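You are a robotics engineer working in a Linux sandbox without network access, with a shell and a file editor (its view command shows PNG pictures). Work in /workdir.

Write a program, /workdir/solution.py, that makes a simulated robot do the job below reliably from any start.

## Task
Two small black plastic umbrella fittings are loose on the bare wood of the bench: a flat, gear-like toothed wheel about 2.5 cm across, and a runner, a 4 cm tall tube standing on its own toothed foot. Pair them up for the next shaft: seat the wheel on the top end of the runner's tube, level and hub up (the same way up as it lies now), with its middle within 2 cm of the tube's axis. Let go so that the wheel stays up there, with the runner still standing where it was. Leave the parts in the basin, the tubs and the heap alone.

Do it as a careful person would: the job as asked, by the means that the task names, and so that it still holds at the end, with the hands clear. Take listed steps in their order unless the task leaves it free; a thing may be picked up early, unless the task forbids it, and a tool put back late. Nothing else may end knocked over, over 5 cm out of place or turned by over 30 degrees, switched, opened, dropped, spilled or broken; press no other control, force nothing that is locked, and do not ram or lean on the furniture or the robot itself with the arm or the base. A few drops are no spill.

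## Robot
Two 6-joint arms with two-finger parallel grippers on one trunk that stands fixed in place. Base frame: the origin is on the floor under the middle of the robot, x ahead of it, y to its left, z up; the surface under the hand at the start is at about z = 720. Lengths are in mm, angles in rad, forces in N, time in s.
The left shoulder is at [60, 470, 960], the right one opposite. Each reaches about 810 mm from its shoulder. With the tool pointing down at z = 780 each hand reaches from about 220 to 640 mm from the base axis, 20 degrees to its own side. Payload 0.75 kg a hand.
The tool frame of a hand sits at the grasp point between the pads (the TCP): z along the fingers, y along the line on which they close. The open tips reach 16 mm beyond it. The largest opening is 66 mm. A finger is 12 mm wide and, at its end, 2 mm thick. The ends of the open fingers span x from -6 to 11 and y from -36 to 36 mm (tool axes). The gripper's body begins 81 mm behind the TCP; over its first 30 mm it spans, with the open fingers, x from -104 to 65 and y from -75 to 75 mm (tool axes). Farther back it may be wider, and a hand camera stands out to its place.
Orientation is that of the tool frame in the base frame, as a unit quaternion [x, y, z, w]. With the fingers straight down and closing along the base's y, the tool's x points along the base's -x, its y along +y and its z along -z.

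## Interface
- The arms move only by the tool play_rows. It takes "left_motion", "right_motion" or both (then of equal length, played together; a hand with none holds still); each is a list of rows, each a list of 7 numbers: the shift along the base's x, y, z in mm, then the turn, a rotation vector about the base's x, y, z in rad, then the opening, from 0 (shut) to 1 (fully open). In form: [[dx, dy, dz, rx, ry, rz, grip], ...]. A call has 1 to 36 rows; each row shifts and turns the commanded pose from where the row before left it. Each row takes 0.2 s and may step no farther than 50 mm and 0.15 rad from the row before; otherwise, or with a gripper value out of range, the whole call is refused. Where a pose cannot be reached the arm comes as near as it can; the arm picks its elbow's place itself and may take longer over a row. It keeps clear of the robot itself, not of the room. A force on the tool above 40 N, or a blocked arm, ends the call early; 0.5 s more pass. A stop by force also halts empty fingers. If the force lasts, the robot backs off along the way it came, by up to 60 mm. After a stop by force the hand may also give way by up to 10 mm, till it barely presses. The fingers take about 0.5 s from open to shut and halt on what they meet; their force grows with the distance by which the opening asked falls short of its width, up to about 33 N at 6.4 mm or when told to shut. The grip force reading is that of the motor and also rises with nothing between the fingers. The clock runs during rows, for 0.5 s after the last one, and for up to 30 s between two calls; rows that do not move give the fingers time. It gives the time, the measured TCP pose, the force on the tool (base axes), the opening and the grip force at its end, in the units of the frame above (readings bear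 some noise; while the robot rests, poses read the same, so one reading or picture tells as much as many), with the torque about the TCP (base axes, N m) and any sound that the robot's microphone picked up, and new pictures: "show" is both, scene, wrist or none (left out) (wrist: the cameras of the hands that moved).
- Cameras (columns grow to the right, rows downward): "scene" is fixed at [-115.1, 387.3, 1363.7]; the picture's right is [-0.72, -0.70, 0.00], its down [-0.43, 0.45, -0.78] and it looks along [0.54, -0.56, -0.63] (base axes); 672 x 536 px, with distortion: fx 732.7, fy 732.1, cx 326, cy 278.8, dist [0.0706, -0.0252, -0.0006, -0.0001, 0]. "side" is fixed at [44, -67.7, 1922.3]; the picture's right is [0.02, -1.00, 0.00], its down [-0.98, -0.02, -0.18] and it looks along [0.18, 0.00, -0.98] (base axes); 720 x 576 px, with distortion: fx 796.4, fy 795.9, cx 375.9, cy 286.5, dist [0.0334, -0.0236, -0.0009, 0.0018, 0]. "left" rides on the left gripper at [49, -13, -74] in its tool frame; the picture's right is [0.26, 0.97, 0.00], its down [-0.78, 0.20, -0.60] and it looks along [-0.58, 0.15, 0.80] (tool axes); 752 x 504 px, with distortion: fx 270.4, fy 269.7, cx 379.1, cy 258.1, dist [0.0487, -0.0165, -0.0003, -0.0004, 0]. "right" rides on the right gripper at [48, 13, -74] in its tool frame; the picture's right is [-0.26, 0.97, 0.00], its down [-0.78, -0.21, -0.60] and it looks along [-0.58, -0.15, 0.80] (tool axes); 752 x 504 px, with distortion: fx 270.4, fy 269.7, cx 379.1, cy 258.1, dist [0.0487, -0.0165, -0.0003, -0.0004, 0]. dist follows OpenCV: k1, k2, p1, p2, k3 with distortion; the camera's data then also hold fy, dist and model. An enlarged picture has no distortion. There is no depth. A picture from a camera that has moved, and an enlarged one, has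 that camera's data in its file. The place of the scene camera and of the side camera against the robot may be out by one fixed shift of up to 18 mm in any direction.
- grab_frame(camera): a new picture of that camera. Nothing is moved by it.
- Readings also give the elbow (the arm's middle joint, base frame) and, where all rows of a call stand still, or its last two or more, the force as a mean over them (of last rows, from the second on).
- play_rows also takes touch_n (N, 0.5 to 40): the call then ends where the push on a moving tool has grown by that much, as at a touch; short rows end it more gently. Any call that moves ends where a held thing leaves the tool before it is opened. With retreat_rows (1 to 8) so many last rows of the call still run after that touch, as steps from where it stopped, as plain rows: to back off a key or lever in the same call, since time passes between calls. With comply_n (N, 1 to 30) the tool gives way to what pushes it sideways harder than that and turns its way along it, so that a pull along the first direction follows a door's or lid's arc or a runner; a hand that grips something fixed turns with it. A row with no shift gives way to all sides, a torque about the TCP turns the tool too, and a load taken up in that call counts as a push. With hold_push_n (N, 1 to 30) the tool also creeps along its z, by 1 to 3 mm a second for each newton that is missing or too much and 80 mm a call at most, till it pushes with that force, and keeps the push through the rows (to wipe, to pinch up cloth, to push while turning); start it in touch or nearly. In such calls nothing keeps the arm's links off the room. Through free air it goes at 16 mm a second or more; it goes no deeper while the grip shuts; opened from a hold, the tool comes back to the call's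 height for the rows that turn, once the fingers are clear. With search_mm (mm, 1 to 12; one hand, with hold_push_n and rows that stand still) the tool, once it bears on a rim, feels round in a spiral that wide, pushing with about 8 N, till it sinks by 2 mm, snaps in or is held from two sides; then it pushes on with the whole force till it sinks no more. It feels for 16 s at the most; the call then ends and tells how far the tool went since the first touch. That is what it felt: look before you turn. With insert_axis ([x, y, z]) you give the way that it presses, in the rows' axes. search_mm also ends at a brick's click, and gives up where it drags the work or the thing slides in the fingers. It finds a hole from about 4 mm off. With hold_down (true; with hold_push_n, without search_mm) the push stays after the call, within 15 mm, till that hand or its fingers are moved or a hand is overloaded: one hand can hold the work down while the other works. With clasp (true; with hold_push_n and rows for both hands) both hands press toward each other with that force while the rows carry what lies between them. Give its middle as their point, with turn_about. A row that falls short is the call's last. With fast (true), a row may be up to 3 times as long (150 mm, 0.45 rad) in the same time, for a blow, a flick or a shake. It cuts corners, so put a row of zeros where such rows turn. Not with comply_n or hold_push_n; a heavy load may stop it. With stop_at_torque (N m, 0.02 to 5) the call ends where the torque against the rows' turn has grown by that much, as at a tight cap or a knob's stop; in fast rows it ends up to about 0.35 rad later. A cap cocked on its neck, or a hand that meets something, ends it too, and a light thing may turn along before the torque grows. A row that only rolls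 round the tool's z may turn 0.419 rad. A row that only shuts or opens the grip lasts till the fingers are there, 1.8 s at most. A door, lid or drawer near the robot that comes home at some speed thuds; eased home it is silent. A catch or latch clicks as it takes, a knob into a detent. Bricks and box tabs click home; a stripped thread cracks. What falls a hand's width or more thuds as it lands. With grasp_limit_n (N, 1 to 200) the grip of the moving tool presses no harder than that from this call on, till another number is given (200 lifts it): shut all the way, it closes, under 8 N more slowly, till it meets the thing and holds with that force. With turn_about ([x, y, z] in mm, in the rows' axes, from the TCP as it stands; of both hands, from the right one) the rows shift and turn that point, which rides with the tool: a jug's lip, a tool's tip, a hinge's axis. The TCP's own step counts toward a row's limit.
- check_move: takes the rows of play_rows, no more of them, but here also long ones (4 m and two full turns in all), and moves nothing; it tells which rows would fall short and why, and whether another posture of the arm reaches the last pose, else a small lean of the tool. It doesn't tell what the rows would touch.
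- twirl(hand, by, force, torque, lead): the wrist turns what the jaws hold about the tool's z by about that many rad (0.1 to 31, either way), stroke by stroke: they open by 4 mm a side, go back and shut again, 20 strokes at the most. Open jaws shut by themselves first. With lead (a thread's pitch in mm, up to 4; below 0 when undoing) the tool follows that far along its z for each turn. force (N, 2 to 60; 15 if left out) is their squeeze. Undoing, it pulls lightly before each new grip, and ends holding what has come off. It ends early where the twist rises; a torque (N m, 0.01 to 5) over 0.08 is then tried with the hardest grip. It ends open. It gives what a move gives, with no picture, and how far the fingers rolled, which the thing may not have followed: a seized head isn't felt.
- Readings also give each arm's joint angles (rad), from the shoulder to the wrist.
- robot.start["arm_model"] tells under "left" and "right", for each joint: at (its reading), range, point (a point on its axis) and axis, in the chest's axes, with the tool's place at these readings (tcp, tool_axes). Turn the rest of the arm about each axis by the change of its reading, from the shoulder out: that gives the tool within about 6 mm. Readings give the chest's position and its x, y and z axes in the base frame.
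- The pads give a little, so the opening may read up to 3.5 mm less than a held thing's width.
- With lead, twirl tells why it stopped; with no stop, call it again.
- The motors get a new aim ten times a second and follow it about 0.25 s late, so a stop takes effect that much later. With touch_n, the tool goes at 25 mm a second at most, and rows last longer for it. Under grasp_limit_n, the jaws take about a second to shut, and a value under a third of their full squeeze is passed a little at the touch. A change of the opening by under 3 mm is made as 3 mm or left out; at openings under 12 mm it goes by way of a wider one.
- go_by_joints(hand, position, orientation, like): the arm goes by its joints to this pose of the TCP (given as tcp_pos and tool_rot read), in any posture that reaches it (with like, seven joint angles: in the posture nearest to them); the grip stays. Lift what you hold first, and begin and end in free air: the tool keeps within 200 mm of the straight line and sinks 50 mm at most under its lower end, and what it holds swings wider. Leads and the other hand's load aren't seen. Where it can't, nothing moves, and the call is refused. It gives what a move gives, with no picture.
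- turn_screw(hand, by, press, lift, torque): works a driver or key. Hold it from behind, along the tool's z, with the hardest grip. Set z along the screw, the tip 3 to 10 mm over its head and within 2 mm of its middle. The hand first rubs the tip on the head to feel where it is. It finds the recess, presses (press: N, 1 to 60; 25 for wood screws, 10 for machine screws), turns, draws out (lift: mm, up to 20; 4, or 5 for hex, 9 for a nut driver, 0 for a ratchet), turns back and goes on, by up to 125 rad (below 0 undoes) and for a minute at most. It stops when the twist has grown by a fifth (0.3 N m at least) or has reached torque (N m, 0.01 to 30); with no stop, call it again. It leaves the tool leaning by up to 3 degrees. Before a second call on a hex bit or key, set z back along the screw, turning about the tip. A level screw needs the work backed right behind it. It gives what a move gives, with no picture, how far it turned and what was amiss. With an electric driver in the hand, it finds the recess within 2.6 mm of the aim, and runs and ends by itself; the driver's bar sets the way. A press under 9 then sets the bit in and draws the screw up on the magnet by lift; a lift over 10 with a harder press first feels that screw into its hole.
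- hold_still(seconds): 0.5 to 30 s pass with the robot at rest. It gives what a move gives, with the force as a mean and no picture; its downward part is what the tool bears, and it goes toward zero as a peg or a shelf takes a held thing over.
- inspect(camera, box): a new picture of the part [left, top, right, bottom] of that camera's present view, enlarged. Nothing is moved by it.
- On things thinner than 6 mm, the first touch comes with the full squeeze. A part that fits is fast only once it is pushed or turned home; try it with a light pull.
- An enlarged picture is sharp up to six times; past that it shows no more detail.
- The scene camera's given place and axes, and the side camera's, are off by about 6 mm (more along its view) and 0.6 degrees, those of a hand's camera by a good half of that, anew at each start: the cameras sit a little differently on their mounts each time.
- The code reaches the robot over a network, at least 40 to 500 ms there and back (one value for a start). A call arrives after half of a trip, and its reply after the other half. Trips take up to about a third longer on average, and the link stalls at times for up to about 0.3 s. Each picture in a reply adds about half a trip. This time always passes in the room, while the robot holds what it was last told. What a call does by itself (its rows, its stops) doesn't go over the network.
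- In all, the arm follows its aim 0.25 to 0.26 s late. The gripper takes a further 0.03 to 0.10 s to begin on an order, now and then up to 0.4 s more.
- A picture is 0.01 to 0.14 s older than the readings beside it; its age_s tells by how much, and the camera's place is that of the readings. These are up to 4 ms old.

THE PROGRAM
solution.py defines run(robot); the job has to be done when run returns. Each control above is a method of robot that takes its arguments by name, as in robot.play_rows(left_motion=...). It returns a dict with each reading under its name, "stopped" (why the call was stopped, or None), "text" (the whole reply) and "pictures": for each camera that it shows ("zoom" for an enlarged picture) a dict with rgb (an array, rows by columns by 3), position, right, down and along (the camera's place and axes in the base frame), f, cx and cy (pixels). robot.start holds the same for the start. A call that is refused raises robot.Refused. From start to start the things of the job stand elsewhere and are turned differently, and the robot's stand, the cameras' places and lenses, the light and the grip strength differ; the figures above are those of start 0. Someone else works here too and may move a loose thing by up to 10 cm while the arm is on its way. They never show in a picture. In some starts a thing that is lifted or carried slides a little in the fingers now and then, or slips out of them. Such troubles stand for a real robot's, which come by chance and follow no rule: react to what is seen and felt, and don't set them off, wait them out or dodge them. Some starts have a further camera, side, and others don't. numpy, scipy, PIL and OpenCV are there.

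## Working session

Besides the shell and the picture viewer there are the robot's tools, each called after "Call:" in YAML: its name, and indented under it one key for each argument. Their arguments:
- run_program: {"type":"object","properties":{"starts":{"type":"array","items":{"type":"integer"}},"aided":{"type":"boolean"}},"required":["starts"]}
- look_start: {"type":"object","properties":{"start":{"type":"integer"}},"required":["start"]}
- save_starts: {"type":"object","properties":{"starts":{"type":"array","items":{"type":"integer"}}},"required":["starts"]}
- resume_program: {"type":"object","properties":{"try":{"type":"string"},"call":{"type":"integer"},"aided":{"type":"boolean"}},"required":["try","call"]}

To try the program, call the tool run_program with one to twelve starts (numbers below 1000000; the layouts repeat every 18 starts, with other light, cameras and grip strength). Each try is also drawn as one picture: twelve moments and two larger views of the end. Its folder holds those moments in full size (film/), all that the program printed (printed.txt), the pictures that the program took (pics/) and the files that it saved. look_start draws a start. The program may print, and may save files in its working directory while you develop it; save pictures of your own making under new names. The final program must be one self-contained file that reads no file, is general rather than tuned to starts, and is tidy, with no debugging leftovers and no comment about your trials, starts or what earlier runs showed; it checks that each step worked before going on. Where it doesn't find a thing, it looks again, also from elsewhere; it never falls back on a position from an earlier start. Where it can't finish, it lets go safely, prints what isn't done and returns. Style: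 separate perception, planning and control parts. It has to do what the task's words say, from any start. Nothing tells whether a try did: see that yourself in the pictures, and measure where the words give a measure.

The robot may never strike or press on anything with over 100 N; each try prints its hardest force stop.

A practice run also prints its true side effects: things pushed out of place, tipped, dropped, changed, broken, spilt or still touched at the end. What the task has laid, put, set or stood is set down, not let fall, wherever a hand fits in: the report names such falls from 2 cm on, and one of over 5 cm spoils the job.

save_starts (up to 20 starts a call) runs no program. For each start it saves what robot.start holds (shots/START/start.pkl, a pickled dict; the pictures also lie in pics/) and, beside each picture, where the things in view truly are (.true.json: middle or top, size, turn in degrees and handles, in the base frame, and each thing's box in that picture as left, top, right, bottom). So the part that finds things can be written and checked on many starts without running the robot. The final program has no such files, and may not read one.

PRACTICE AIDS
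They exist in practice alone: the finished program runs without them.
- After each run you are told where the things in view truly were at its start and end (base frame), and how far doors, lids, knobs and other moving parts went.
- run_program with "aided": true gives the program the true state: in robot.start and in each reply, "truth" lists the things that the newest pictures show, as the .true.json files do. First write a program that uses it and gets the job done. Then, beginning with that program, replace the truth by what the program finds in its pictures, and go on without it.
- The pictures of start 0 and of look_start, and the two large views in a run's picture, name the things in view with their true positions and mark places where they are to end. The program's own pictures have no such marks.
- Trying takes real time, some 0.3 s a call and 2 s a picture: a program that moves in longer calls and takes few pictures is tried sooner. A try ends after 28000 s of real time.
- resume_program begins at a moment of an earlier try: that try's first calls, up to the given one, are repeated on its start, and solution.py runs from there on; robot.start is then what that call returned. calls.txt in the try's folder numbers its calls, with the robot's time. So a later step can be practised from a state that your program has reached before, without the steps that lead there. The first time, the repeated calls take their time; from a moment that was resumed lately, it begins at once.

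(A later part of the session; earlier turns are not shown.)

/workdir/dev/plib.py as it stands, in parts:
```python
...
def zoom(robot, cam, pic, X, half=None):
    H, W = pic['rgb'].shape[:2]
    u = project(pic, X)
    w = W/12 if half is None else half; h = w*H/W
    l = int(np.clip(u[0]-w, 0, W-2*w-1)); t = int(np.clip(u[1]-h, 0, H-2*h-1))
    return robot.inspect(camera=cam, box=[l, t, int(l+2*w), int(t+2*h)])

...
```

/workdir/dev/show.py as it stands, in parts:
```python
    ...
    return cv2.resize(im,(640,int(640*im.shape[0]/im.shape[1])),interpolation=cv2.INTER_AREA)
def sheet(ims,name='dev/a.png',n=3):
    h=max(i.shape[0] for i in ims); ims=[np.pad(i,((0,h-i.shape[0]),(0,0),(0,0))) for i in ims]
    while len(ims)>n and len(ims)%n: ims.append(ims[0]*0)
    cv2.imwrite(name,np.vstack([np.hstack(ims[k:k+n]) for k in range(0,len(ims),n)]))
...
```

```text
truly, at the start (base frame, mm): fallen notch middle [304.0, -101.0, 726.0], turned 64.0 degrees; upright runner in the heap middle [338.0, -154.0, 742.0], turned 139.0 degrees; umbrella rib middle [475.0, 33.0, 721.0], turned -90.0 degrees; umbrella rib middle [493.0, 29.0, 721.0], turned -90.0 degrees; umbrella rib middle [509.0, 25.0, 721.0], turned -90.0 degrees; umbrella rib middle [527.0, 33.0, 721.0], turned -90.0 degrees; umbrella rib middle [543.0, 29.0, 721.0], turned -90.0 degrees; umbrella rib middle [561.0, 25.0, 721.0], turned -90.0 degrees; stretcher middle [478.0, -111.0, 721.0], turned to 0.0 degrees (shut 0.0, open 165.0); stretcher middle [496.0, -115.0, 721.0], turned to 0.0 degrees (shut 0.0, open 165.0); umbrella rib middle [577.0, 33.0, 721.0], turned -90.0 degrees; stretcher middle [512.0, -119.0, 721.0], turned to 0.0 degrees (shut 0.0, open 165.0); stretcher middle [530.0, -111.0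, 721.0], turned to 0.0 degrees (shut 0.0, open 165.0); umbrella rib middle [595.0, 29.0, 721.0], turned -90.0 degrees; stretcher middle [546.0, -115.0, 721.0], turned to 0.0 degrees (shut 0.0, open 165.0); stretcher middle [564.0, -119.0, 721.0], turned to 0.0 degrees (shut 0.0, open 165.0)
truly, at the end (base frame, mm): fallen notch middle [338.0, -154.0, 770.0], turned 41.0 degrees; upright runner in the heap middle [338.0, -154.0, 742.0], turned 139.0 degrees; spare end of the tie wire of the set middle [385.0, 363.0, 721.0], turned to -0.0 degrees (shut -130.0, open 130.0); spare end of the tie wire of the set middle [369.0, 361.0, 721.0], turned to -0.0 degrees (shut -130.0, open 130.0); spare end of the tie wire of the set middle [352.0, 360.0, 721.0], turned 5.0 degrees; handle of the blue end nippers middle [504.0, -543.0, 725.0], turned to 15.0 degrees (shut 0.0, open 15.0); spare end of the long tie wire middle [495.0, -279.0, 720.0], turned to 0.0 degrees (shut -130.0, open 130.0); blue end nippers middle [522.0, -550.0, 725.0], turned -118.0 degrees; spare end of the long tie wire middle [515.0, -279.0, 720.0], turned to 0.0 degrees (shut -130.0, open 130.0); threaded umbrella rib middle [287.0, 622.0, 722.0], turned 95.0 degrees; threaded umbrella rib middle [282.0, 621.0, 722.0], turned 95.0 degrees; threaded umbrella rib middle [277.0, 621.0, 722.0], turned 95.0 degrees; threaded umbrella rib middle [273.0, 621.0, 722.0], turned 95.0 degrees; threaded umbrella rib middle [268.0, 620.0, 722.0], turned 95.0 degrees; threaded umbrella rib middle [263.0, 620.0, 722.0], turned 95.0 degrees; threaded umbrella rib middle [258.0, 619.0, 722.0], turned 95.0 degrees
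truly, parts that move: stretcher turns from 0 (shut) to 165 (open) degrees: 0 at the start, 0 to 0 on the way, 0 at the end; stretcher turns from 0 (shut) to 165 (open) degrees: 0 at the start, 0 to 0 on the way, 0 at the end; stretcher turns from 0 (shut) to 165 (open) degrees: 0 at the start, 0 to 0 on the way, 0 at the end; stretcher turns from 0 (shut) to 165 (open) degrees: 0 at the start, 0 to 0 on the way, 0 at the end; stretcher turns from 0 (shut) to 165 (open) degrees: 0 at the start, 0 to 0 on the way, 0 at the end; stretcher turns from 0 (shut) to 165 (open) degrees: 0 at the start, 0 to 0 on the way, 0 at the end; spare end of the tie wire of the set turns from -130 (shut) to 130 (open) degrees: -0 at the start, -0 to -0 on the way, -0 at the end; spare end of the tie wire of the set turns from -130 (shut) to 130 (open) degrees: -0 at the start, -0 to -0 on the way, -0 at the end
The wheel is seated on the runner.

start 70: the program ran to its end; ended at 53 s after 40 calls; force stops 0; side effects: none; picture: runs/027_start70/film.png
truly, at the start (base frame, mm): fallen notch middle [372.0, -25.0, 726.0], turned -59.0 degrees; upright runner in the heap middle [503.0, -149.0, 742.0], turned 97.0 degrees; umbrella rib middle [525.0, 134.0, 721.0], turned -90.0 degrees; umbrella rib middle [543.0, 130.0, 721.0], turned -90.0 degrees; umbrella rib middle [559.0, 126.0, 721.0], turned -90.0 degrees; stretcher middle [528.0, -11.0, 721.0], turned to 0.0 degrees (shut 0.0, open 165.0); umbrella rib middle [577.0, 134.0, 721.0], turned -90.0 degrees; stretcher middle [546.0, -15.0, 721.0], turned to 0.0 degrees (shut 0.0, open 165.0); umbrella rib middle [593.0, 130.0, 721.0], turned -90.0 degrees; stretcher middle [562.0, -19.0, 721.0], turned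 to 0.0 degrees (shut 0.0, open 165.0); stretcher middle [580.0, -11.0, 721.0], turned to 0.0 degrees (shut 0.0, open 165.0); umbrella rib middle [611.0, 126.0, 721.0], turned -90.0 degrees; handle of the blue end nippers middle [554.0, -443.0, 725.0], turned to 15.0 degrees (shut 0.0, open 15.0); stretcher middle [596.0, -15.0, 721.0], turned to 0.0 degrees (shut 0.0, open 165.0); umbrella rib middle [627.0, 134.0, 721.0], turned -90.0 degrees; blue end nippers middle [572.0, -450.0, 725.0], turned -118.0 degrees
truly, at the end (base frame, mm): fallen notch middle [502.0, -150.0, 770.0], turned -92.0 degrees; upright runner in the heap middle [503.0, -149.0, 742.0], turned 97.0 degrees; handle of the blue end nippers middle [554.0, -443.0, 725.0], turned to 15.0 degrees (shut 0.0, open 15.0); blue end nippers middle [572.0, -450.0, 725.0], turned -118.0 degrees; long tie wire middle [526.0, -235.0, 720.0], turned to 0.0 degrees (shut -130.0, open 130.0); long tie wire middle [526.0, -229.0, 720.0], turned to 0.0 degrees (shut -130.0, open 130.0); long tie wire middle [526.0, -225.0, 720.0], turned to -0.0 degrees (shut -130.0, open 130.0); spare end of the long tie wire middle [526.0, -214.0, 720.0], turned 91.0 degrees; spare end of the long tie wire middle [546.0, -214.0, 720.0], turned 91.0 degrees; spare end of the long tie wire middle [525.0, -196.0, 720.0], turned to -0.0 degrees (shut -130.0, open 130.0); spare end of the long tie wire middle [566.0, -214.0, 720.0], turned 91.0 degrees; spare end of the long tie wire middle [545.0, -196.0, 720.0], turned to -0.0 degrees (shut -130.0, open 130.0); spare end of the long tie wire middle [525.0, -179.0, 720.0], turned to 0.0 degrees (shut -130.0, open 130.0); spare end of the long tie wire middle [565.0, -196.0,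 720.0], turned to -0.0 degrees (shut -130.0, open 130.0); spare end of the long tie wire middle [545.0, -179.0, 720.0], turned to 0.0 degrees (shut -130.0, open 130.0); spare end of the long tie wire middle [565.0, -179.0, 720.0], turned to 0.0 degrees (shut -130.0, open 130.0)
truly, parts that move: stretcher turns from 0 (shut) to 165 (open) degrees: 0 at the start, 0 to 0 on the way, 0 at the end; stretcher turns from 0 (shut) to 165 (open) degrees: 0 at the start, 0 to 0 on the way, 0 at the end; stretcher turns from 0 (shut) to 165 (open) degrees: 0 at the start, 0 to 0 on the way, 0 at the end; stretcher turns from 0 (shut) to 165 (open) degrees: 0 at the start, 0 to 0 on the way, 0 at the end; handle of the blue end nippers turns from 0 (shut) to 15 (open) degrees: 15 at the start, 15 to 15 on the way, 15 at the end; stretcher turns from 0 (shut) to 165 (open) degrees: 0 at the start, 0 to 0 on the way, 0 at the end; long tie wire turns from -130 (shut) to 130 (open) degrees: -0 at the start, -0 to -0 on the way, -0 at the end; long tie wire turns from -130 (shut) to 130 (open) degrees: 0 at the start, 0 to 0 on the way, 0 at the end
The wheel is seated on the runner.

start 71: the program ran to its end; ended at 47 s after 41 calls; force stops 0; side effects: none; picture: runs/027_start71/film.png
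truly, at the start (base frame, mm): fallen notch middle [283.0, 33.0, 726.0], turned -89.0 degrees; upright runner in the heap middle [402.0, -157.0, 742.0], turned -5.0 degrees; umbrella rib middle [475.0, 84.0, 721.0], turned -90.0 degrees; umbrella rib middle [493.0, 80.0, 721.0], turned -90.0 degrees; umbrella rib middle [509.0, 76.0, 721.0], turned -90.0 degrees; umbrella rib middle [527.0, 84.0, 721.0], turned -90.0 degrees; umbrella rib middle [543.0, 80.0, 721.0], turned -90.0 degrees; umbrella rib middle [561.0, 76.0, 721.0], turned -90.0 degrees; umbrella rib middle [577.0, 84.0, 721.0], turned -90.0 degrees; stretcher middle [478.0, -61.0, 721.0], turned to 0.0 degrees (shut 0.0, open 165.0); umbrella rib middle [595.0, 80.0, 721.0], turned -90.0 degrees; spare end of the long tie wire middle [475.0, -229.0, 720.0], turned to 0.0 degrees (shut -130.0, open 130.0); stretcher middle [496.0, -65.0, 721.0], turned to 0.0 degrees (shut 0.0, open 165.0); stretcher middle [512.0, -69.0, 721.0], turned to 0.0 degrees (shut 0.0, open 165.0); stretcher middle [530.0, -61.0, 721.0], turned to 0.0 degrees (shut 0.0, open 165.0); stretcher middle [546.0, -65.0, 721.0], turned to 0.0 degrees (shut 0.0, open 165.0)
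truly, at the end (base frame, mm): fallen notch middle [402.0, -156.0, 770.0], turned -113.0 degrees; upright runner in the heap middle [402.0, -157.0, 742.0], turned -5.0 degrees; spare end of the tie wire of the set middle [369.0, 411.0, 721.0], turned to -0.0 degrees (shut -130.0, open 130.0); spare end of the tie wire of the set middle [352.0, 410.0, 721.0], turned 5.0 degrees; spare end of the tie wire of the set middle [256.0, 402.0, 721.0], turned -175.0 degrees; handle of the blue end nippers middle [504.0, -493.0, 725.0], turned to 15.0 degrees (shut 0.0, open 15.0); spare end of the tie wire of the set middle [239.0, 400.0, 721.0], turned to -0.0 degrees (shut -130.0, open 130.0); blue end nippers middle [522.0, -500.0, 725.0], turned -118.0 degrees; spare end of the long tie wire middle [475.0, -229.0, 720.0], turned to 0.0 degrees (shut -130.0, open 130.0); umbrella handle middle [637.0, 341.0, 732.0], turned -177.0 degrees; threaded umbrella rib middle [287.0, 672.0, 722.0], turned 95.0 degrees; threaded umbrella rib middle [282.0, 672.0, 722.0], turned 95.0 degrees; green tub middle [670.0, -440.0, 753.0], turned -90.0 degrees; threaded umbrella rib middle [277.0, 671.0, 722.0], turned 95.0 degrees; threaded umbrella rib middle [272.0, 671.0, 722.0], turned 95.0 degrees; threaded umbrella rib middle [267.0, 670.0, 722.0], turned 95.0 degrees
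truly, parts that move: stretcher turns from 0 (shut) to 165 (open) degrees: 0 at the start, 0 to 0 on the way, 0 at the end; spare end of the long tie wire turns from -130 (shut) to 130 (open) degrees: 0 at the start, 0 to 0 on the way, 0 at the end; stretcher turns from 0 (shut) to 165 (open) degrees: 0 at the start, 0 to 0 on the way, 0 at the end; stretcher turns from 0 (shut) to 165 (open) degrees: 0 at the start, 0 to 0 on the way, 0 at the end; stretcher turns from 0 (shut) to 165 (open) degrees: 0 at the start, 0 to 0 on the way, 0 at the end; stretcher turns from 0 (shut) to 165 (open) degrees: 0 at the start, 0 to 0 on the way, 0 at the end; handle of the blue end nippers turns from 0 (shut) to 15 (open) degrees: 15 at the start, 15 to 15 on the way, 15 at the end; spare end of the tie wire of the set turns from -130 (shut) to 130 (open) degrees: -0 at the start, -0 to -0 on the way, -0 at the end
The wheel is seated on the runner.

start 72: the program ran to its end; ended at 82 s after 56 calls; force stops 0; side effects: none; picture: runs/027_start72/film.png
truly, at the start (base frame, mm): fallen notch middle [248.0, 31.0, 726.0], turned 15.0 degrees; upright runner in the heap middle [370.0, -78.0, 742.0], turned 119.0 degrees; spare end of the long tie wire middle [475.0, -264.0, 720.0], turned 91.0 degrees; spare end of the long tie wire middle [495.0, -264.0, 720.0], turned 91.0 degrees; spare end of the long tie wire middle [515.0, -264.0, 720.0], turned 91.0 degrees; spare end of the long tie wire middle [477.0, -361.0, 720.0], turned -89.0 degrees; spare end of the long tie wire middle [475.0, -246.0, 720.0], turned to -0.0 degrees (shut -130.0, open 130.0); spare end of the long tie wire middle [497.0, -361.0, 720.0], turned -89.0 degrees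; spare end of the long tie wire middle [495.0, -246.0, 720.0], turned to -0.0 degrees (shut -130.0, open 130.0); spare end of the long tie wire middle [515.0, -246.0, 720.0], turned to -0.0 degrees (shut -130.0, open 130.0); spare end of the long tie wire middle [477.0, -379.0, 720.0], turned to 0.0 degrees (shut -130.0, open 130.0); spare end of the long tie wire middle [475.0, -229.0, 720.0], turned to 0.0 degrees (shut -130.0, open 130.0); spare end of the long tie wire middle [495.0, -229.0, 720.0], turned to 0.0 degrees (shut -130.0, open 130.0); spare end of the long tie wire middle [515.0, -229.0, 720.0], turned to 0.0 degrees (shut -130.0, open 130.0); spare end of the long tie wire middle [477.0, -396.0, 720.0], turned to 0.0 degrees (shut -130.0, open 130.0); umbrella rib middle [475.0, 83.0, 721.0], turned -90.0 degrees
truly, at the end (base frame, mm): fallen notch middle [371.0, -80.0, 770.0], turned 78.0 degrees; upright runner in the heap middle [372.0, -81.0, 742.0], turned 119.0 degrees; spare end of the tie wire of the set middle [352.0, 410.0, 721.0], turned 5.0 degrees; spare end of the tie wire of the set middle [256.0, 402.0, 721.0], turned -175.0 degrees; spare end of the tie wire of the set middle [239.0, 400.0, 721.0], turned to -0.0 degrees (shut -130.0, open 130.0); handle of the blue end nippers middle [504.0, -493.0, 725.0], turned to 15.0 degrees (shut 0.0, open 15.0); blue end nippers middle [522.0, -500.0, 725.0], turned -118.0 degrees; spare end of the long tie wire middle [475.0, -264.0, 720.0], turned 91.0 degrees; spare end of the long tie wire middle [495.0, -264.0, 720.0], turned 91.0 degrees; spare end of the long tie wire middle [475.0, -246.0, 720.0], turned to -0.0 degrees (shut -130.0, open 130.0); spare end of the long tie wire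 middle [495.0, -246.0, 720.0], turned to -0.0 degrees (shut -130.0, open 130.0); spare end of the long tie wire middle [475.0, -229.0, 720.0], turned to 0.0 degrees (shut -130.0, open 130.0); umbrella handle middle [637.0, 340.0, 732.0], turned -177.0 degrees; threaded umbrella rib middle [287.0, 672.0, 722.0], turned 95.0 degrees; threaded umbrella rib middle [282.0, 671.0, 722.0], turned 95.0 degrees; threaded umbrella rib middle [277.0, 671.0, 722.0], turned 95.0 degrees
truly, parts that move: spare end of the long tie wire turns from -130 (shut) to 130 (open) degrees: -0 at the start, -0 to -0 on the way, -0 at the end; spare end of the long tie wire turns from -130 (shut) to 130 (open) degrees: -0 at the start, -0 to -0 on the way, -0 at the end; spare end of the long tie wire turns from -130 (shut) to 130 (open) degrees: -0 at the start, -0 to -0 on the way, -0 at the end; spare end of the long tie wire turns from -130 (shut) to 130 (open) degrees: 0 at the start, 0 to 0 on the way, 0 at the end; spare end of the long tie wire turns from -130 (shut) to 130 (open) degrees: 0 at the start, 0 to 0 on the way, 0 at the end; spare end of the long tie wire turns from -130 (shut) to 130 (open) degrees: 0 at the start, 0 to 0 on the way, 0 at the end; spare end of the long tie wire turns from -130 (shut) to 130 (open) degrees: 0 at the start, 0 to 0 on the way, 0 at the end; spare end of the long tie wire turns from -130 (shut) to 130 (open) degrees: 0 at the start, 0 to 0 on the way, 0 at the end
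The wheel is seated on the runner.

start 73: the program ran to its end; ended at 67 s after 48 calls; force stops 0; side effects: none; picture: runs/027_start73/film.png
truly, at the start (base frame, mm): fallen notch middle [309.0, 212.0, 726.0], turned -18.0 degrees; upright runner in the heap middle [364.0, 74.0, 742.0], turned 75.0 degrees; stretcher middle [478.0, -11.0, 721.0], turned to 0.0 degrees (shut 0.0, open 165.0); stretcher middle [496.0, -15.0, 721.0], turned to 0.0 degrees (shut 0.0, open 165.0); stretcher middle [512.0, -19.0, 721.0], turned to 0.0 degrees (shut 0.0, open 165.0); umbrella rib middle [475.0, 133.0, 721.0], turned -90.0 degrees; stretcher middle [530.0, -11.0, 721.0], turned to 0.0 degrees (shut 0.0, open 165.0); umbrella rib middle [493.0, 129.0, 721.0], turned -90.0 degrees; umbrella rib middle [509.0, 125.0, 721.0], turned -90.0 degrees; stretcher middle [546.0, -15.0, 721.0], turned to 0.0 degrees (shut 0.0, open 165.0); umbrella rib middle [527.0, 133.0, 721.0], turned -90.0 degrees; stretcher middle [564.0, -19.0, 721.0], turned to 0.0 degrees (shut 0.0, open 165.0); umbrella rib middle [543.0, 129.0, 721.0], turned -90.0 degrees; stretcher middle [580.0, -11.0, 721.0], turned to 0.0 degrees (shut 0.0, open 165.0); umbrella rib middle [561.0, 125.0, 721.0], turned -90.0 degrees; stretcher middle [598.0, -15.0, 721.0], turned to 0.0 degrees (shut 0.0, open 165.0)
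truly, at the end (base frame, mm): fallen notch middle [364.0, 74.0, 770.0], turned 6.0 degrees; upright runner in the heap middle [364.0, 74.0, 742.0], turned 75.0 degrees; handle of the blue end nippers middle [504.0, -443.0, 725.0], turned to 15.0 degrees (shut 0.0, open 15.0); blue end nippers middle [522.0, -450.0, 725.0], turned -118.0 degrees; umbrella handle middle [637.0, 390.0, 732.0], turned -177.0 degrees; green tub middle [670.0, -390.0, 753.0], turned -90.0 degrees; yellow tub middle [670.0, -520.0, 753.0], turned -90.0 degrees; umbrella rib middle [475.0, 133.0, 721.0], turned -90.0 degrees; umbrella rib middle [493.0, 129.0, 721.0], turned -90.0 degrees; threaded umbrella rib middle [287.0, 722.0, 722.0], turned 95.0 degrees; threaded umbrella rib middle [282.0, 721.0, 722.0], turned 95.0 degrees; threaded umbrella rib middle [277.0, 721.0, 722.0], turned 95.0 degrees; threaded umbrella rib middle [273.0, 721.0, 722.0], turned 95.0 degrees; threaded umbrella rib middle [268.0, 720.0, 722.0], turned 95.0 degrees; threaded umbrella rib middle [263.0, 720.0, 722.0], turned 95.0 degrees; umbrella rib middle [509.0, 125.0, 721.0], turned -90.0 degrees
truly, parts that move: stretcher turns from 0 (shut) to 165 (open) degrees: 0 at the start, 0 to 0 on the way, 0 at the end; stretcher turns from 0 (shut) to 165 (open) degrees: 0 at the start, 0 to 0 on the way, 0 at the end; stretcher turns from 0 (shut) to 165 (open) degrees: 0 at the start, 0 to 0 on the way, 0 at the end; stretcher turns from 0 (shut) to 165 (open) degrees: 0 at the start, 0 to 0 on the way, 0 at the end; stretcher turns from 0 (shut) to 165 (open) degrees: 0 at the start, 0 to 0 on the way, 0 at the end; stretcher turns from 0 (shut) to 165 (open) degrees: 0 at the start, 0 to 0 on the way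, 0 at the end; stretcher turns from 0 (shut) to 165 (open) degrees: 0 at the start, 0 to 0 on the way, 0 at the end; stretcher turns from 0 (shut) to 165 (open) degrees: 0 at the start, 0 to 0 on the way, 0 at the end
The wheel is seated on the runner.

start 74: the program ran to its end; ended at 49 s after 45 calls; force stops 0; side effects: none; picture: runs/027_start74/film.png
truly, at the start (base frame, mm): fallen notch middle [454.0, 1.0, 726.0], turned 168.0 degrees; upright runner in the heap middle [488.0, -56.0, 742.0], turned 125.0 degrees; umbrella rib middle [525.0, 83.0, 721.0], turned -90.0 degrees; umbrella rib middle [543.0, 79.0, 721.0], turned -90.0 degrees; umbrella rib middle [559.0, 75.0, 721.0], turned -90.0 degrees; umbrella rib middle [577.0, 83.0, 721.0], turned -90.0 degrees; umbrella rib middle [593.0, 79.0, 721.0], turned -90.0 degrees; umbrella rib middle [611.0, 75.0, 721.0], turned -90.0 degrees; spare end of the tie wire of the set middle [306.0, 402.0, 721.0], turned -175.0 degrees; spare end of the tie wire of the set middle [289.0, 400.0, 721.0], turned to -0.0 degrees (shut -130.0, open 130.0); stretcher middle [528.0, -61.0, 721.0], turned to 0.0 degrees (shut 0.0, open 165.0); spare end of the tie wire of the set middle [273.0, 399.0, 721.0], turned to -0.0 degrees (shut -130.0, open 130.0); umbrella rib middle [627.0, 83.0, 721.0], turned -90.0 degrees; stretcher middle [546.0, -65.0, 721.0], turned to 0.0 degrees (shut 0.0, open 165.0); umbrella rib middle [645.0, 79.0, 721.0], turned -90.0 degrees; stretcher middle [562.0, -69.0, 721.0], turned to 0.0 degrees (shut 0.0, open 165.0)
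truly, at the end (base frame, mm): fallen notch middle [489.0, -56.0, 770.0], turned 163.0 degrees; upright runner in the heap middle [488.0, -56.0, 742.0], turned 125.0 degrees; spare end of the tie wire of the set middle [306.0, 402.0, 721.0], turned -175.0 degrees; spare end of the tie wire of the set middle [289.0, 400.0, 721.0], turned to -0.0 degrees (shut -130.0, open 130.0); spare end of the tie wire of the set middle [273.0, 399.0, 721.0], turned to -0.0 degrees (shut -130.0, open 130.0); handle of the blue end nippers middle [554.0, -493.0, 725.0], turned to 15.0 degrees (shut 0.0, open 15.0); blue end nippers middle [572.0, -500.0, 725.0], turned -118.0 degrees; spare end of the long tie wire middle [525.0, -229.0, 720.0], turned to 0.0 degrees (shut -130.0, open 130.0); threaded umbrella rib middle [337.0, 672.0, 722.0], turned 95.0 degrees; threaded umbrella rib middle [332.0, 671.0, 722.0], turned 95.0 degrees; threaded umbrella rib middle [327.0, 671.0, 722.0], turned 95.0 degrees; threaded umbrella rib middle [323.0, 671.0, 722.0], turned 95.0 degrees; threaded umbrella rib middle [318.0, 670.0, 722.0], turned 95.0 degrees; threaded umbrella rib middle [313.0, 670.0, 722.0], turned 95.0 degrees; threaded umbrella rib middle [308.0, 669.0, 722.0], turned 95.0 degrees; threaded umbrella rib middle [303.0, 669.0, 722.0], turned 95.0 degrees
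truly, parts that move: spare end of the tie wire of the set turns from -130 (shut) to 130 (open) degrees: -0 at the start, -0 to -0 on the way, -0 at the end; stretcher turns from 0 (shut) to 165 (open) degrees: 0 at the start, 0 to 0 on the way, 0 at the end; spare end of the tie wire of the set turns from -130 (shut) to 130 (open) degrees: -0 at the start, -0 to -0 on the way, -0 at the end; stretcher turns from 0 (shut) to 165 (open) degrees: 0 at the start, 0 to 0 on the way, 0 at the end; stretcher turns from 0 (shut) to 165 (open) degrees: 0 at the start, 0 to 0 on the way, 0 at the end; handle of the blue end nippers turns from 0 (shut) to 15 (open) degrees: 15 at the start, 15 to 15 on the way, 15 at the end; stretcher turns from 0 (shut) to 165 (open) degrees: 0 at the start, 0 to 0 on the way, 0 at the end; stretcher turns from 0 (shut) to 165 (open) degrees: 0 at the start, 0 to 0 on the way, 0 at the end
The wheel is seated on the runner.

start 75: the program ran to its end; ended at 77 s after 53 calls; force stops 0; side effects: none; picture: runs/027_start75/film.png
truly, at the start (base frame, mm): fallen notch middle [344.0, 147.0, 726.0], turned 114.0 degrees; upright runner in the heap middle [501.0, 2.0, 742.0], turned 28.0 degrees; stretcher middle [528.0, -61.0, 721.0], turned to 0.0 degrees (shut 0.0, open 165.0); stretcher middle [546.0, -65.0, 721.0], turned to 0.0 degrees (shut 0.0, open 165.0); stretcher middle [562.0, -69.0, 721.0], turned to 0.0 degrees (shut 0.0, open 165.0); stretcher middle [580.0, -61.0, 721.0], turned to 0.0 degrees (shut 0.0, open 165.0); stretcher middle [596.0, -65.0, 721.0], turned to 0.0 degrees (shut 0.0, open 165.0); umbrella rib middle [525.0, 83.0, 721.0], turned -90.0 degrees; umbrella rib middle [543.0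, 79.0, 721.0], turned -90.0 degrees; stretcher middle [614.0, -69.0, 721.0], turned to 0.0 degrees (shut 0.0, open 165.0); umbrella rib middle [559.0, 75.0, 721.0], turned -90.0 degrees; spare end of the tie wire of the set middle [306.0, 402.0, 721.0], turned -175.0 degrees; stretcher middle [630.0, -61.0, 721.0], turned to 0.0 degrees (shut 0.0, open 165.0); spare end of the tie wire of the set middle [289.0, 400.0, 721.0], turned to -0.0 degrees (shut -130.0, open 130.0); umbrella rib middle [577.0, 83.0, 721.0], turned -90.0 degrees; stretcher middle [648.0, -65.0, 721.0], turned to 0.0 degrees (shut 0.0, open 165.0)
truly, at the end (base frame, mm): fallen notch middle [502.0, 0.0, 770.0], turned 175.0 degrees; upright runner in the heap middle [501.0, 2.0, 742.0], turned 28.0 degrees; spare end of the tie wire of the set middle [306.0, 402.0, 721.0], turned -175.0 degrees; spare end of the tie wire of the set middle [289.0, 400.0, 721.0], turned to -0.0 degrees (shut -130.0, open 130.0); handle of the blue end nippers middle [554.0, -493.0, 725.0], turned to 15.0 degrees (shut 0.0, open 15.0); blue end nippers middle [572.0, -500.0, 725.0], turned -118.0 degrees; threaded umbrella rib middle [337.0, 672.0, 722.0], turned 95.0 degrees; threaded umbrella rib middle [332.0, 671.0, 722.0], turned 95.0 degrees; threaded umbrella rib middle [327.0, 671.0, 722.0], turned 95.0 degrees; threaded umbrella rib middle [323.0, 671.0, 722.0], turned 95.0 degrees; threaded umbrella rib middle [318.0, 670.0, 722.0], turned 95.0 degrees; threaded umbrella rib middle [313.0, 670.0, 722.0], turned 95.0 degrees; threaded umbrella rib middle [308.0, 669.0, 722.0], turned 95.0 degrees; threaded umbrella rib middle [303.0, 669.0, 722.0], turned 95.0 degrees; umbrella handle middle [687.0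, 340.0, 732.0], turned -177.0 degrees; green tub middle [720.0, -440.0, 753.0], turned -90.0 degrees
truly, parts that move: stretcher turns from 0 (shut) to 165 (open) degrees: 0 at the start, 0 to 0 on the way, 0 at the end; stretcher turns from 0 (shut) to 165 (open) degrees: 0 at the start, 0 to 0 on the way, 0 at the end; stretcher turns from 0 (shut) to 165 (open) degrees: 0 at the start, 0 to 0 on the way, 0 at the end; stretcher turns from 0 (shut) to 165 (open) degrees: 0 at the start, 0 to 0 on the way, 0 at the end; stretcher turns from 0 (shut) to 165 (open) degrees: 0 at the start, 0 to 0 on the way, 0 at the end; stretcher turns from 0 (shut) to 165 (open) degrees: 0 at the start, 0 to 0 on the way, 0 at the end; stretcher turns from 0 (shut) to 165 (open) degrees: 0 at the start, 0 to 0 on the way, 0 at the end; spare end of the tie wire of the set turns from -130 (shut) to 130 (open) degrees: -0 at the start, -0 to -0 on the way, -0 at the end
The wheel is seated on the runner.

start 76: the program ran to its end; ended at 57 s after 42 calls; force stops 0; side effects: none; picture: runs/027_start76/film.png
truly, at the start (base frame, mm): fallen notch middle [489.0, 29.0, 726.0], turned 110.0 degrees; upright runner in the heap middle [455.0, -68.0, 742.0], turned 115.0 degrees; spare end of the long tie wire middle [525.0, -229.0, 720.0], turned to 0.0 degrees (shut -130.0, open 130.0); umbrella rib middle [525.0, 83.0, 721.0], turned -90.0 degrees; umbrella rib middle [543.0, 79.0, 721.0], turned -90.0 degrees; umbrella rib middle [559.0, 75.0, 721.0], turned -90.0 degrees; stretcher middle [528.0, -61.0, 721.0], turned to 0.0 degrees (shut 0.0, open 165.0); stretcher middle [546.0, -65.0, 721.0], turned to 0.0 degrees (shut 0.0, open 165.0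); umbrella rib middle [577.0, 83.0, 721.0], turned -90.0 degrees; stretcher middle [562.0, -69.0, 721.0], turned to 0.0 degrees (shut 0.0, open 165.0); umbrella rib middle [593.0, 79.0, 721.0], turned -90.0 degrees; stretcher middle [580.0, -61.0, 721.0], turned to 0.0 degrees (shut 0.0, open 165.0); umbrella rib middle [611.0, 75.0, 721.0], turned -90.0 degrees; stretcher middle [596.0, -65.0, 721.0], turned to 0.0 degrees (shut 0.0, open 165.0); umbrella rib middle [627.0, 83.0, 721.0], turned -90.0 degrees; stretcher middle [614.0, -69.0, 721.0], turned to 0.0 degrees (shut 0.0, open 165.0)
truly, at the end (base frame, mm): fallen notch middle [457.0, -69.0, 770.0], turned 133.0 degrees; upright runner in the heap middle [455.0, -68.0, 742.0], turned 115.0 degrees; handle of the blue end nippers middle [554.0, -493.0, 725.0], turned to 15.0 degrees (shut 0.0, open 15.0); blue end nippers middle [572.0, -500.0, 725.0], turned -118.0 degrees; umbrella handle middle [687.0, 340.0, 732.0], turned -177.0 degrees; green tub middle [720.0, -440.0, 753.0], turned -90.0 degrees; yellow tub middle [720.0, -570.0, 753.0], turned -90.0 degrees; umbrella rib middle [525.0, 83.0, 721.0], turned -90.0 degrees; white tub middle [750.0, -310.0, 753.0], turned -90.0 degrees; umbrella rib middle [543.0, 79.0, 721.0], turned -90.0 degrees
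truly, parts that move: spare end of the long tie wire turns from -130 (shut) to 130 (open) degrees: 0 at the start, 0 to 0 on the way, 0 at the end; stretcher turns from 0 (shut) to 165 (open) degrees: 0 at the start, 0 to 0 on the way, 0 at the end; stretcher turns from 0 (shut) to 165 (open) degrees: 0 at the start, 0 to 0 on the way, 0 at the end; stretcher turns from 0 (shut) to 165 (open) degrees: 0 at the start, 0 to 0 on the way, 0 at the end; stretcher turns from 0 (shut) to 165 (open) degrees: 0 at the start, 0 to 0 on the way, 0 at the end; stretcher turns from 0 (shut) to 165 (open) degrees: 0 at the start, 0 to 0 on the way, 0 at the end; stretcher turns from 0 (shut) to 165 (open) degrees: 0 at the start, 0 to 0 on the way, 0 at the end; spare end of the tie wire of the set turns from -130 (shut) to 130 (open) degrees: -0 at the start, -0 to -0 on the way, -0 at the end
The wheel is seated on the runner.

start 77: the program ran to its end; ended at 53 s after 43 calls; force stops 0; side effects: none; picture: runs/027_start77/film.png
truly, at the start (base frame, mm): fallen notch middle [434.0, 4.0, 726.0], turned -102.0 degrees; upright runner in the heap middle [392.0, -170.0, 742.0], turned 122.0 degrees; stretcher middle [578.0, -61.0, 721.0], turned to 0.0 degrees (shut 0.0, open 165.0); stretcher middle [596.0, -65.0, 721.0], turned to 0.0 degrees (shut 0.0, open 165.0); stretcher middle [612.0, -69.0, 721.0], turned to 0.0 degrees (shut 0.0, open 165.0); stretcher middle [630.0, -61.0, 721.0], turned to 0.0 degrees (shut 0.0, open 165.0); umbrella rib middle [575.0, 84.0, 721.0], turned -90.0 degrees; stretcher middle [646.0, -65.0, 721.0], turned to 0.0 degrees (shut 0.0, open 165.0); umbrella rib middle [593.0, 80.0, 721.0], turned -90.0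 degrees; blue end nippers middle [622.0, -500.0, 725.0], turned -118.0 degrees; stretcher middle [664.0, -69.0, 721.0], turned to 0.0 degrees (shut 0.0, open 165.0); umbrella rib middle [609.0, 76.0, 721.0], turned -90.0 degrees; stretcher middle [680.0, -61.0, 721.0], turned to 0.0 degrees (shut 0.0, open 165.0); umbrella rib middle [627.0, 84.0, 721.0], turned -90.0 degrees; stretcher middle [698.0, -65.0, 721.0], turned to 0.0 degrees (shut 0.0, open 165.0); umbrella rib middle [643.0, 80.0, 721.0], turned -90.0 degrees
truly, at the end (base frame, mm): fallen notch middle [391.0, -170.0, 770.0], turned -67.0 degrees; upright runner in the heap middle [392.0, -170.0, 742.0], turned 122.0 degrees; handle of the blue end nippers middle [604.0, -493.0, 725.0], turned to 15.0 degrees (shut 0.0, open 15.0); threaded umbrella rib middle [358.0, 669.0, 722.0], turned 95.0 degrees; threaded umbrella rib middle [363.0, 670.0, 722.0], turned 95.0 degrees; threaded umbrella rib middle [353.0, 669.0, 722.0], turned 95.0 degrees; threaded umbrella rib middle [367.0, 670.0, 722.0], turned 95.0 degrees; threaded umbrella rib middle [372.0, 671.0, 722.0], turned 95.0 degrees; threaded umbrella rib middle [377.0, 671.0, 722.0], turned 95.0 degrees; threaded umbrella rib middle [382.0, 672.0, 722.0], turned 95.0 degrees; threaded umbrella rib middle [387.0, 672.0, 722.0], turned 95.0 degrees; blue end nippers middle [622.0, -500.0, 725.0], turned -118.0 degrees; umbrella handle middle [737.0, 341.0, 732.0], turned -177.0 degrees; green tub middle [770.0, -440.0, 753.0], turned -90.0 degrees
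truly, parts that move: stretcher turns from 0 (shut) to 165 (open) degrees: 0 at the start, 0 to 0 on the way, 0 at the end; stretcher turns from 0 (shut) to 165 (open) degrees: 0 at the start, 0 to 0 on the way, 0 at the end; stretcher turns from 0 (shut) to 165 (open) degrees: 0 at the start, 0 to 0 on the way, 0 at the end; stretcher turns from 0 (shut) to 165 (open) degrees: 0 at the start, 0 to 0 on the way, 0 at the end; stretcher turns from 0 (shut) to 165 (open) degrees: 0 at the start, 0 to 0 on the way, 0 at the end; stretcher turns from 0 (shut) to 165 (open) degrees: 0 at the start, 0 to 0 on the way, 0 at the end; stretcher turns from 0 (shut) to 165 (open) degrees: 0 at the start, 0 to 0 on the way, 0 at the end; stretcher turns from 0 (shut) to 165 (open) degrees: 0 at the start, 0 to 0 on the way, 0 at the end
The wheel is seated on the runner.
```

```bash
cd /workdir; python3 - <<'EOF'
import cv2,numpy as np,glob
ims=[]
for s in range(66,78):
    f=sorted(glob.glob(f'runs/027_start{s}/pics/*zoom.png'))[-1]
    im=cv2.imread(f); h,w=im.shape[:2]; im=im[h//2-190:h//2+190,w//2-130:w//2+130]
    im=(255*(im/255.)**0.7).astype(np.uint8); cv2.putText(im,str(s),(5,25),0,0.8,(0,255,255),2); ims.append(im)
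cv2.imwrite('dev/a.png',np.vstack([np.hstack(ims[:6]),np.hstack(ims[6:])]))
fs=sorted(glob.glob('runs/027_start72/pics/*zoom.png'))[-15:]
ims=[]
for f in fs:
    im=cv2.resize(cv2.imread(f),(330,221),interpolation=cv2.INTER_AREA); im=(255*(im/255.)**0.7).astype(np.uint8); cv2.putText(im,f[-12:-9],(5,20),0,0.6,(0,255,255),2); ims.append(im)
cv2.imwrite('dev/b.png',np.vstack([np.hstack(ims[k:k+5]) for k in (0,5,10)]))
EOF
cat runs/027_start*/printed.txt | sort | uniq -c; tail -32 runs/027_start72/calls.txt | tr '\n' ';'
```

```text
     12 The wheel is seated on the runner.
25 44.8 s play_rows;26 45.2 s inspect;27 45.9 s inspect;28 48.6 s play_rows;29 49.0 s inspect;30 49.7 s inspect;31 51.7 s play_rows;32 52.0 s inspect;33 52.7 s inspect;34 54.6 s play_rows;35 55.0 s inspect;36 55.7 s inspect;37 57.7 s play_rows;38 58.0 s inspect;39 58.7 s inspect;40 60.7 s play_rows;41 61.0 s inspect;42 61.7 s inspect;43 63.7 s play_rows;44 64.0 s inspect;45 64.7 s inspect;46 66.8 s play_rows;47 67.2 s inspect;48 67.8 s inspect;49 69.9 s play_rows;50 70.3 s inspect;51 70.9 s inspect;52 72.5 s play_rows;53 74.5 s play_rows;54 75.0 s inspect;55 81.3 s play_rows;56 81.7 s inspect;
```

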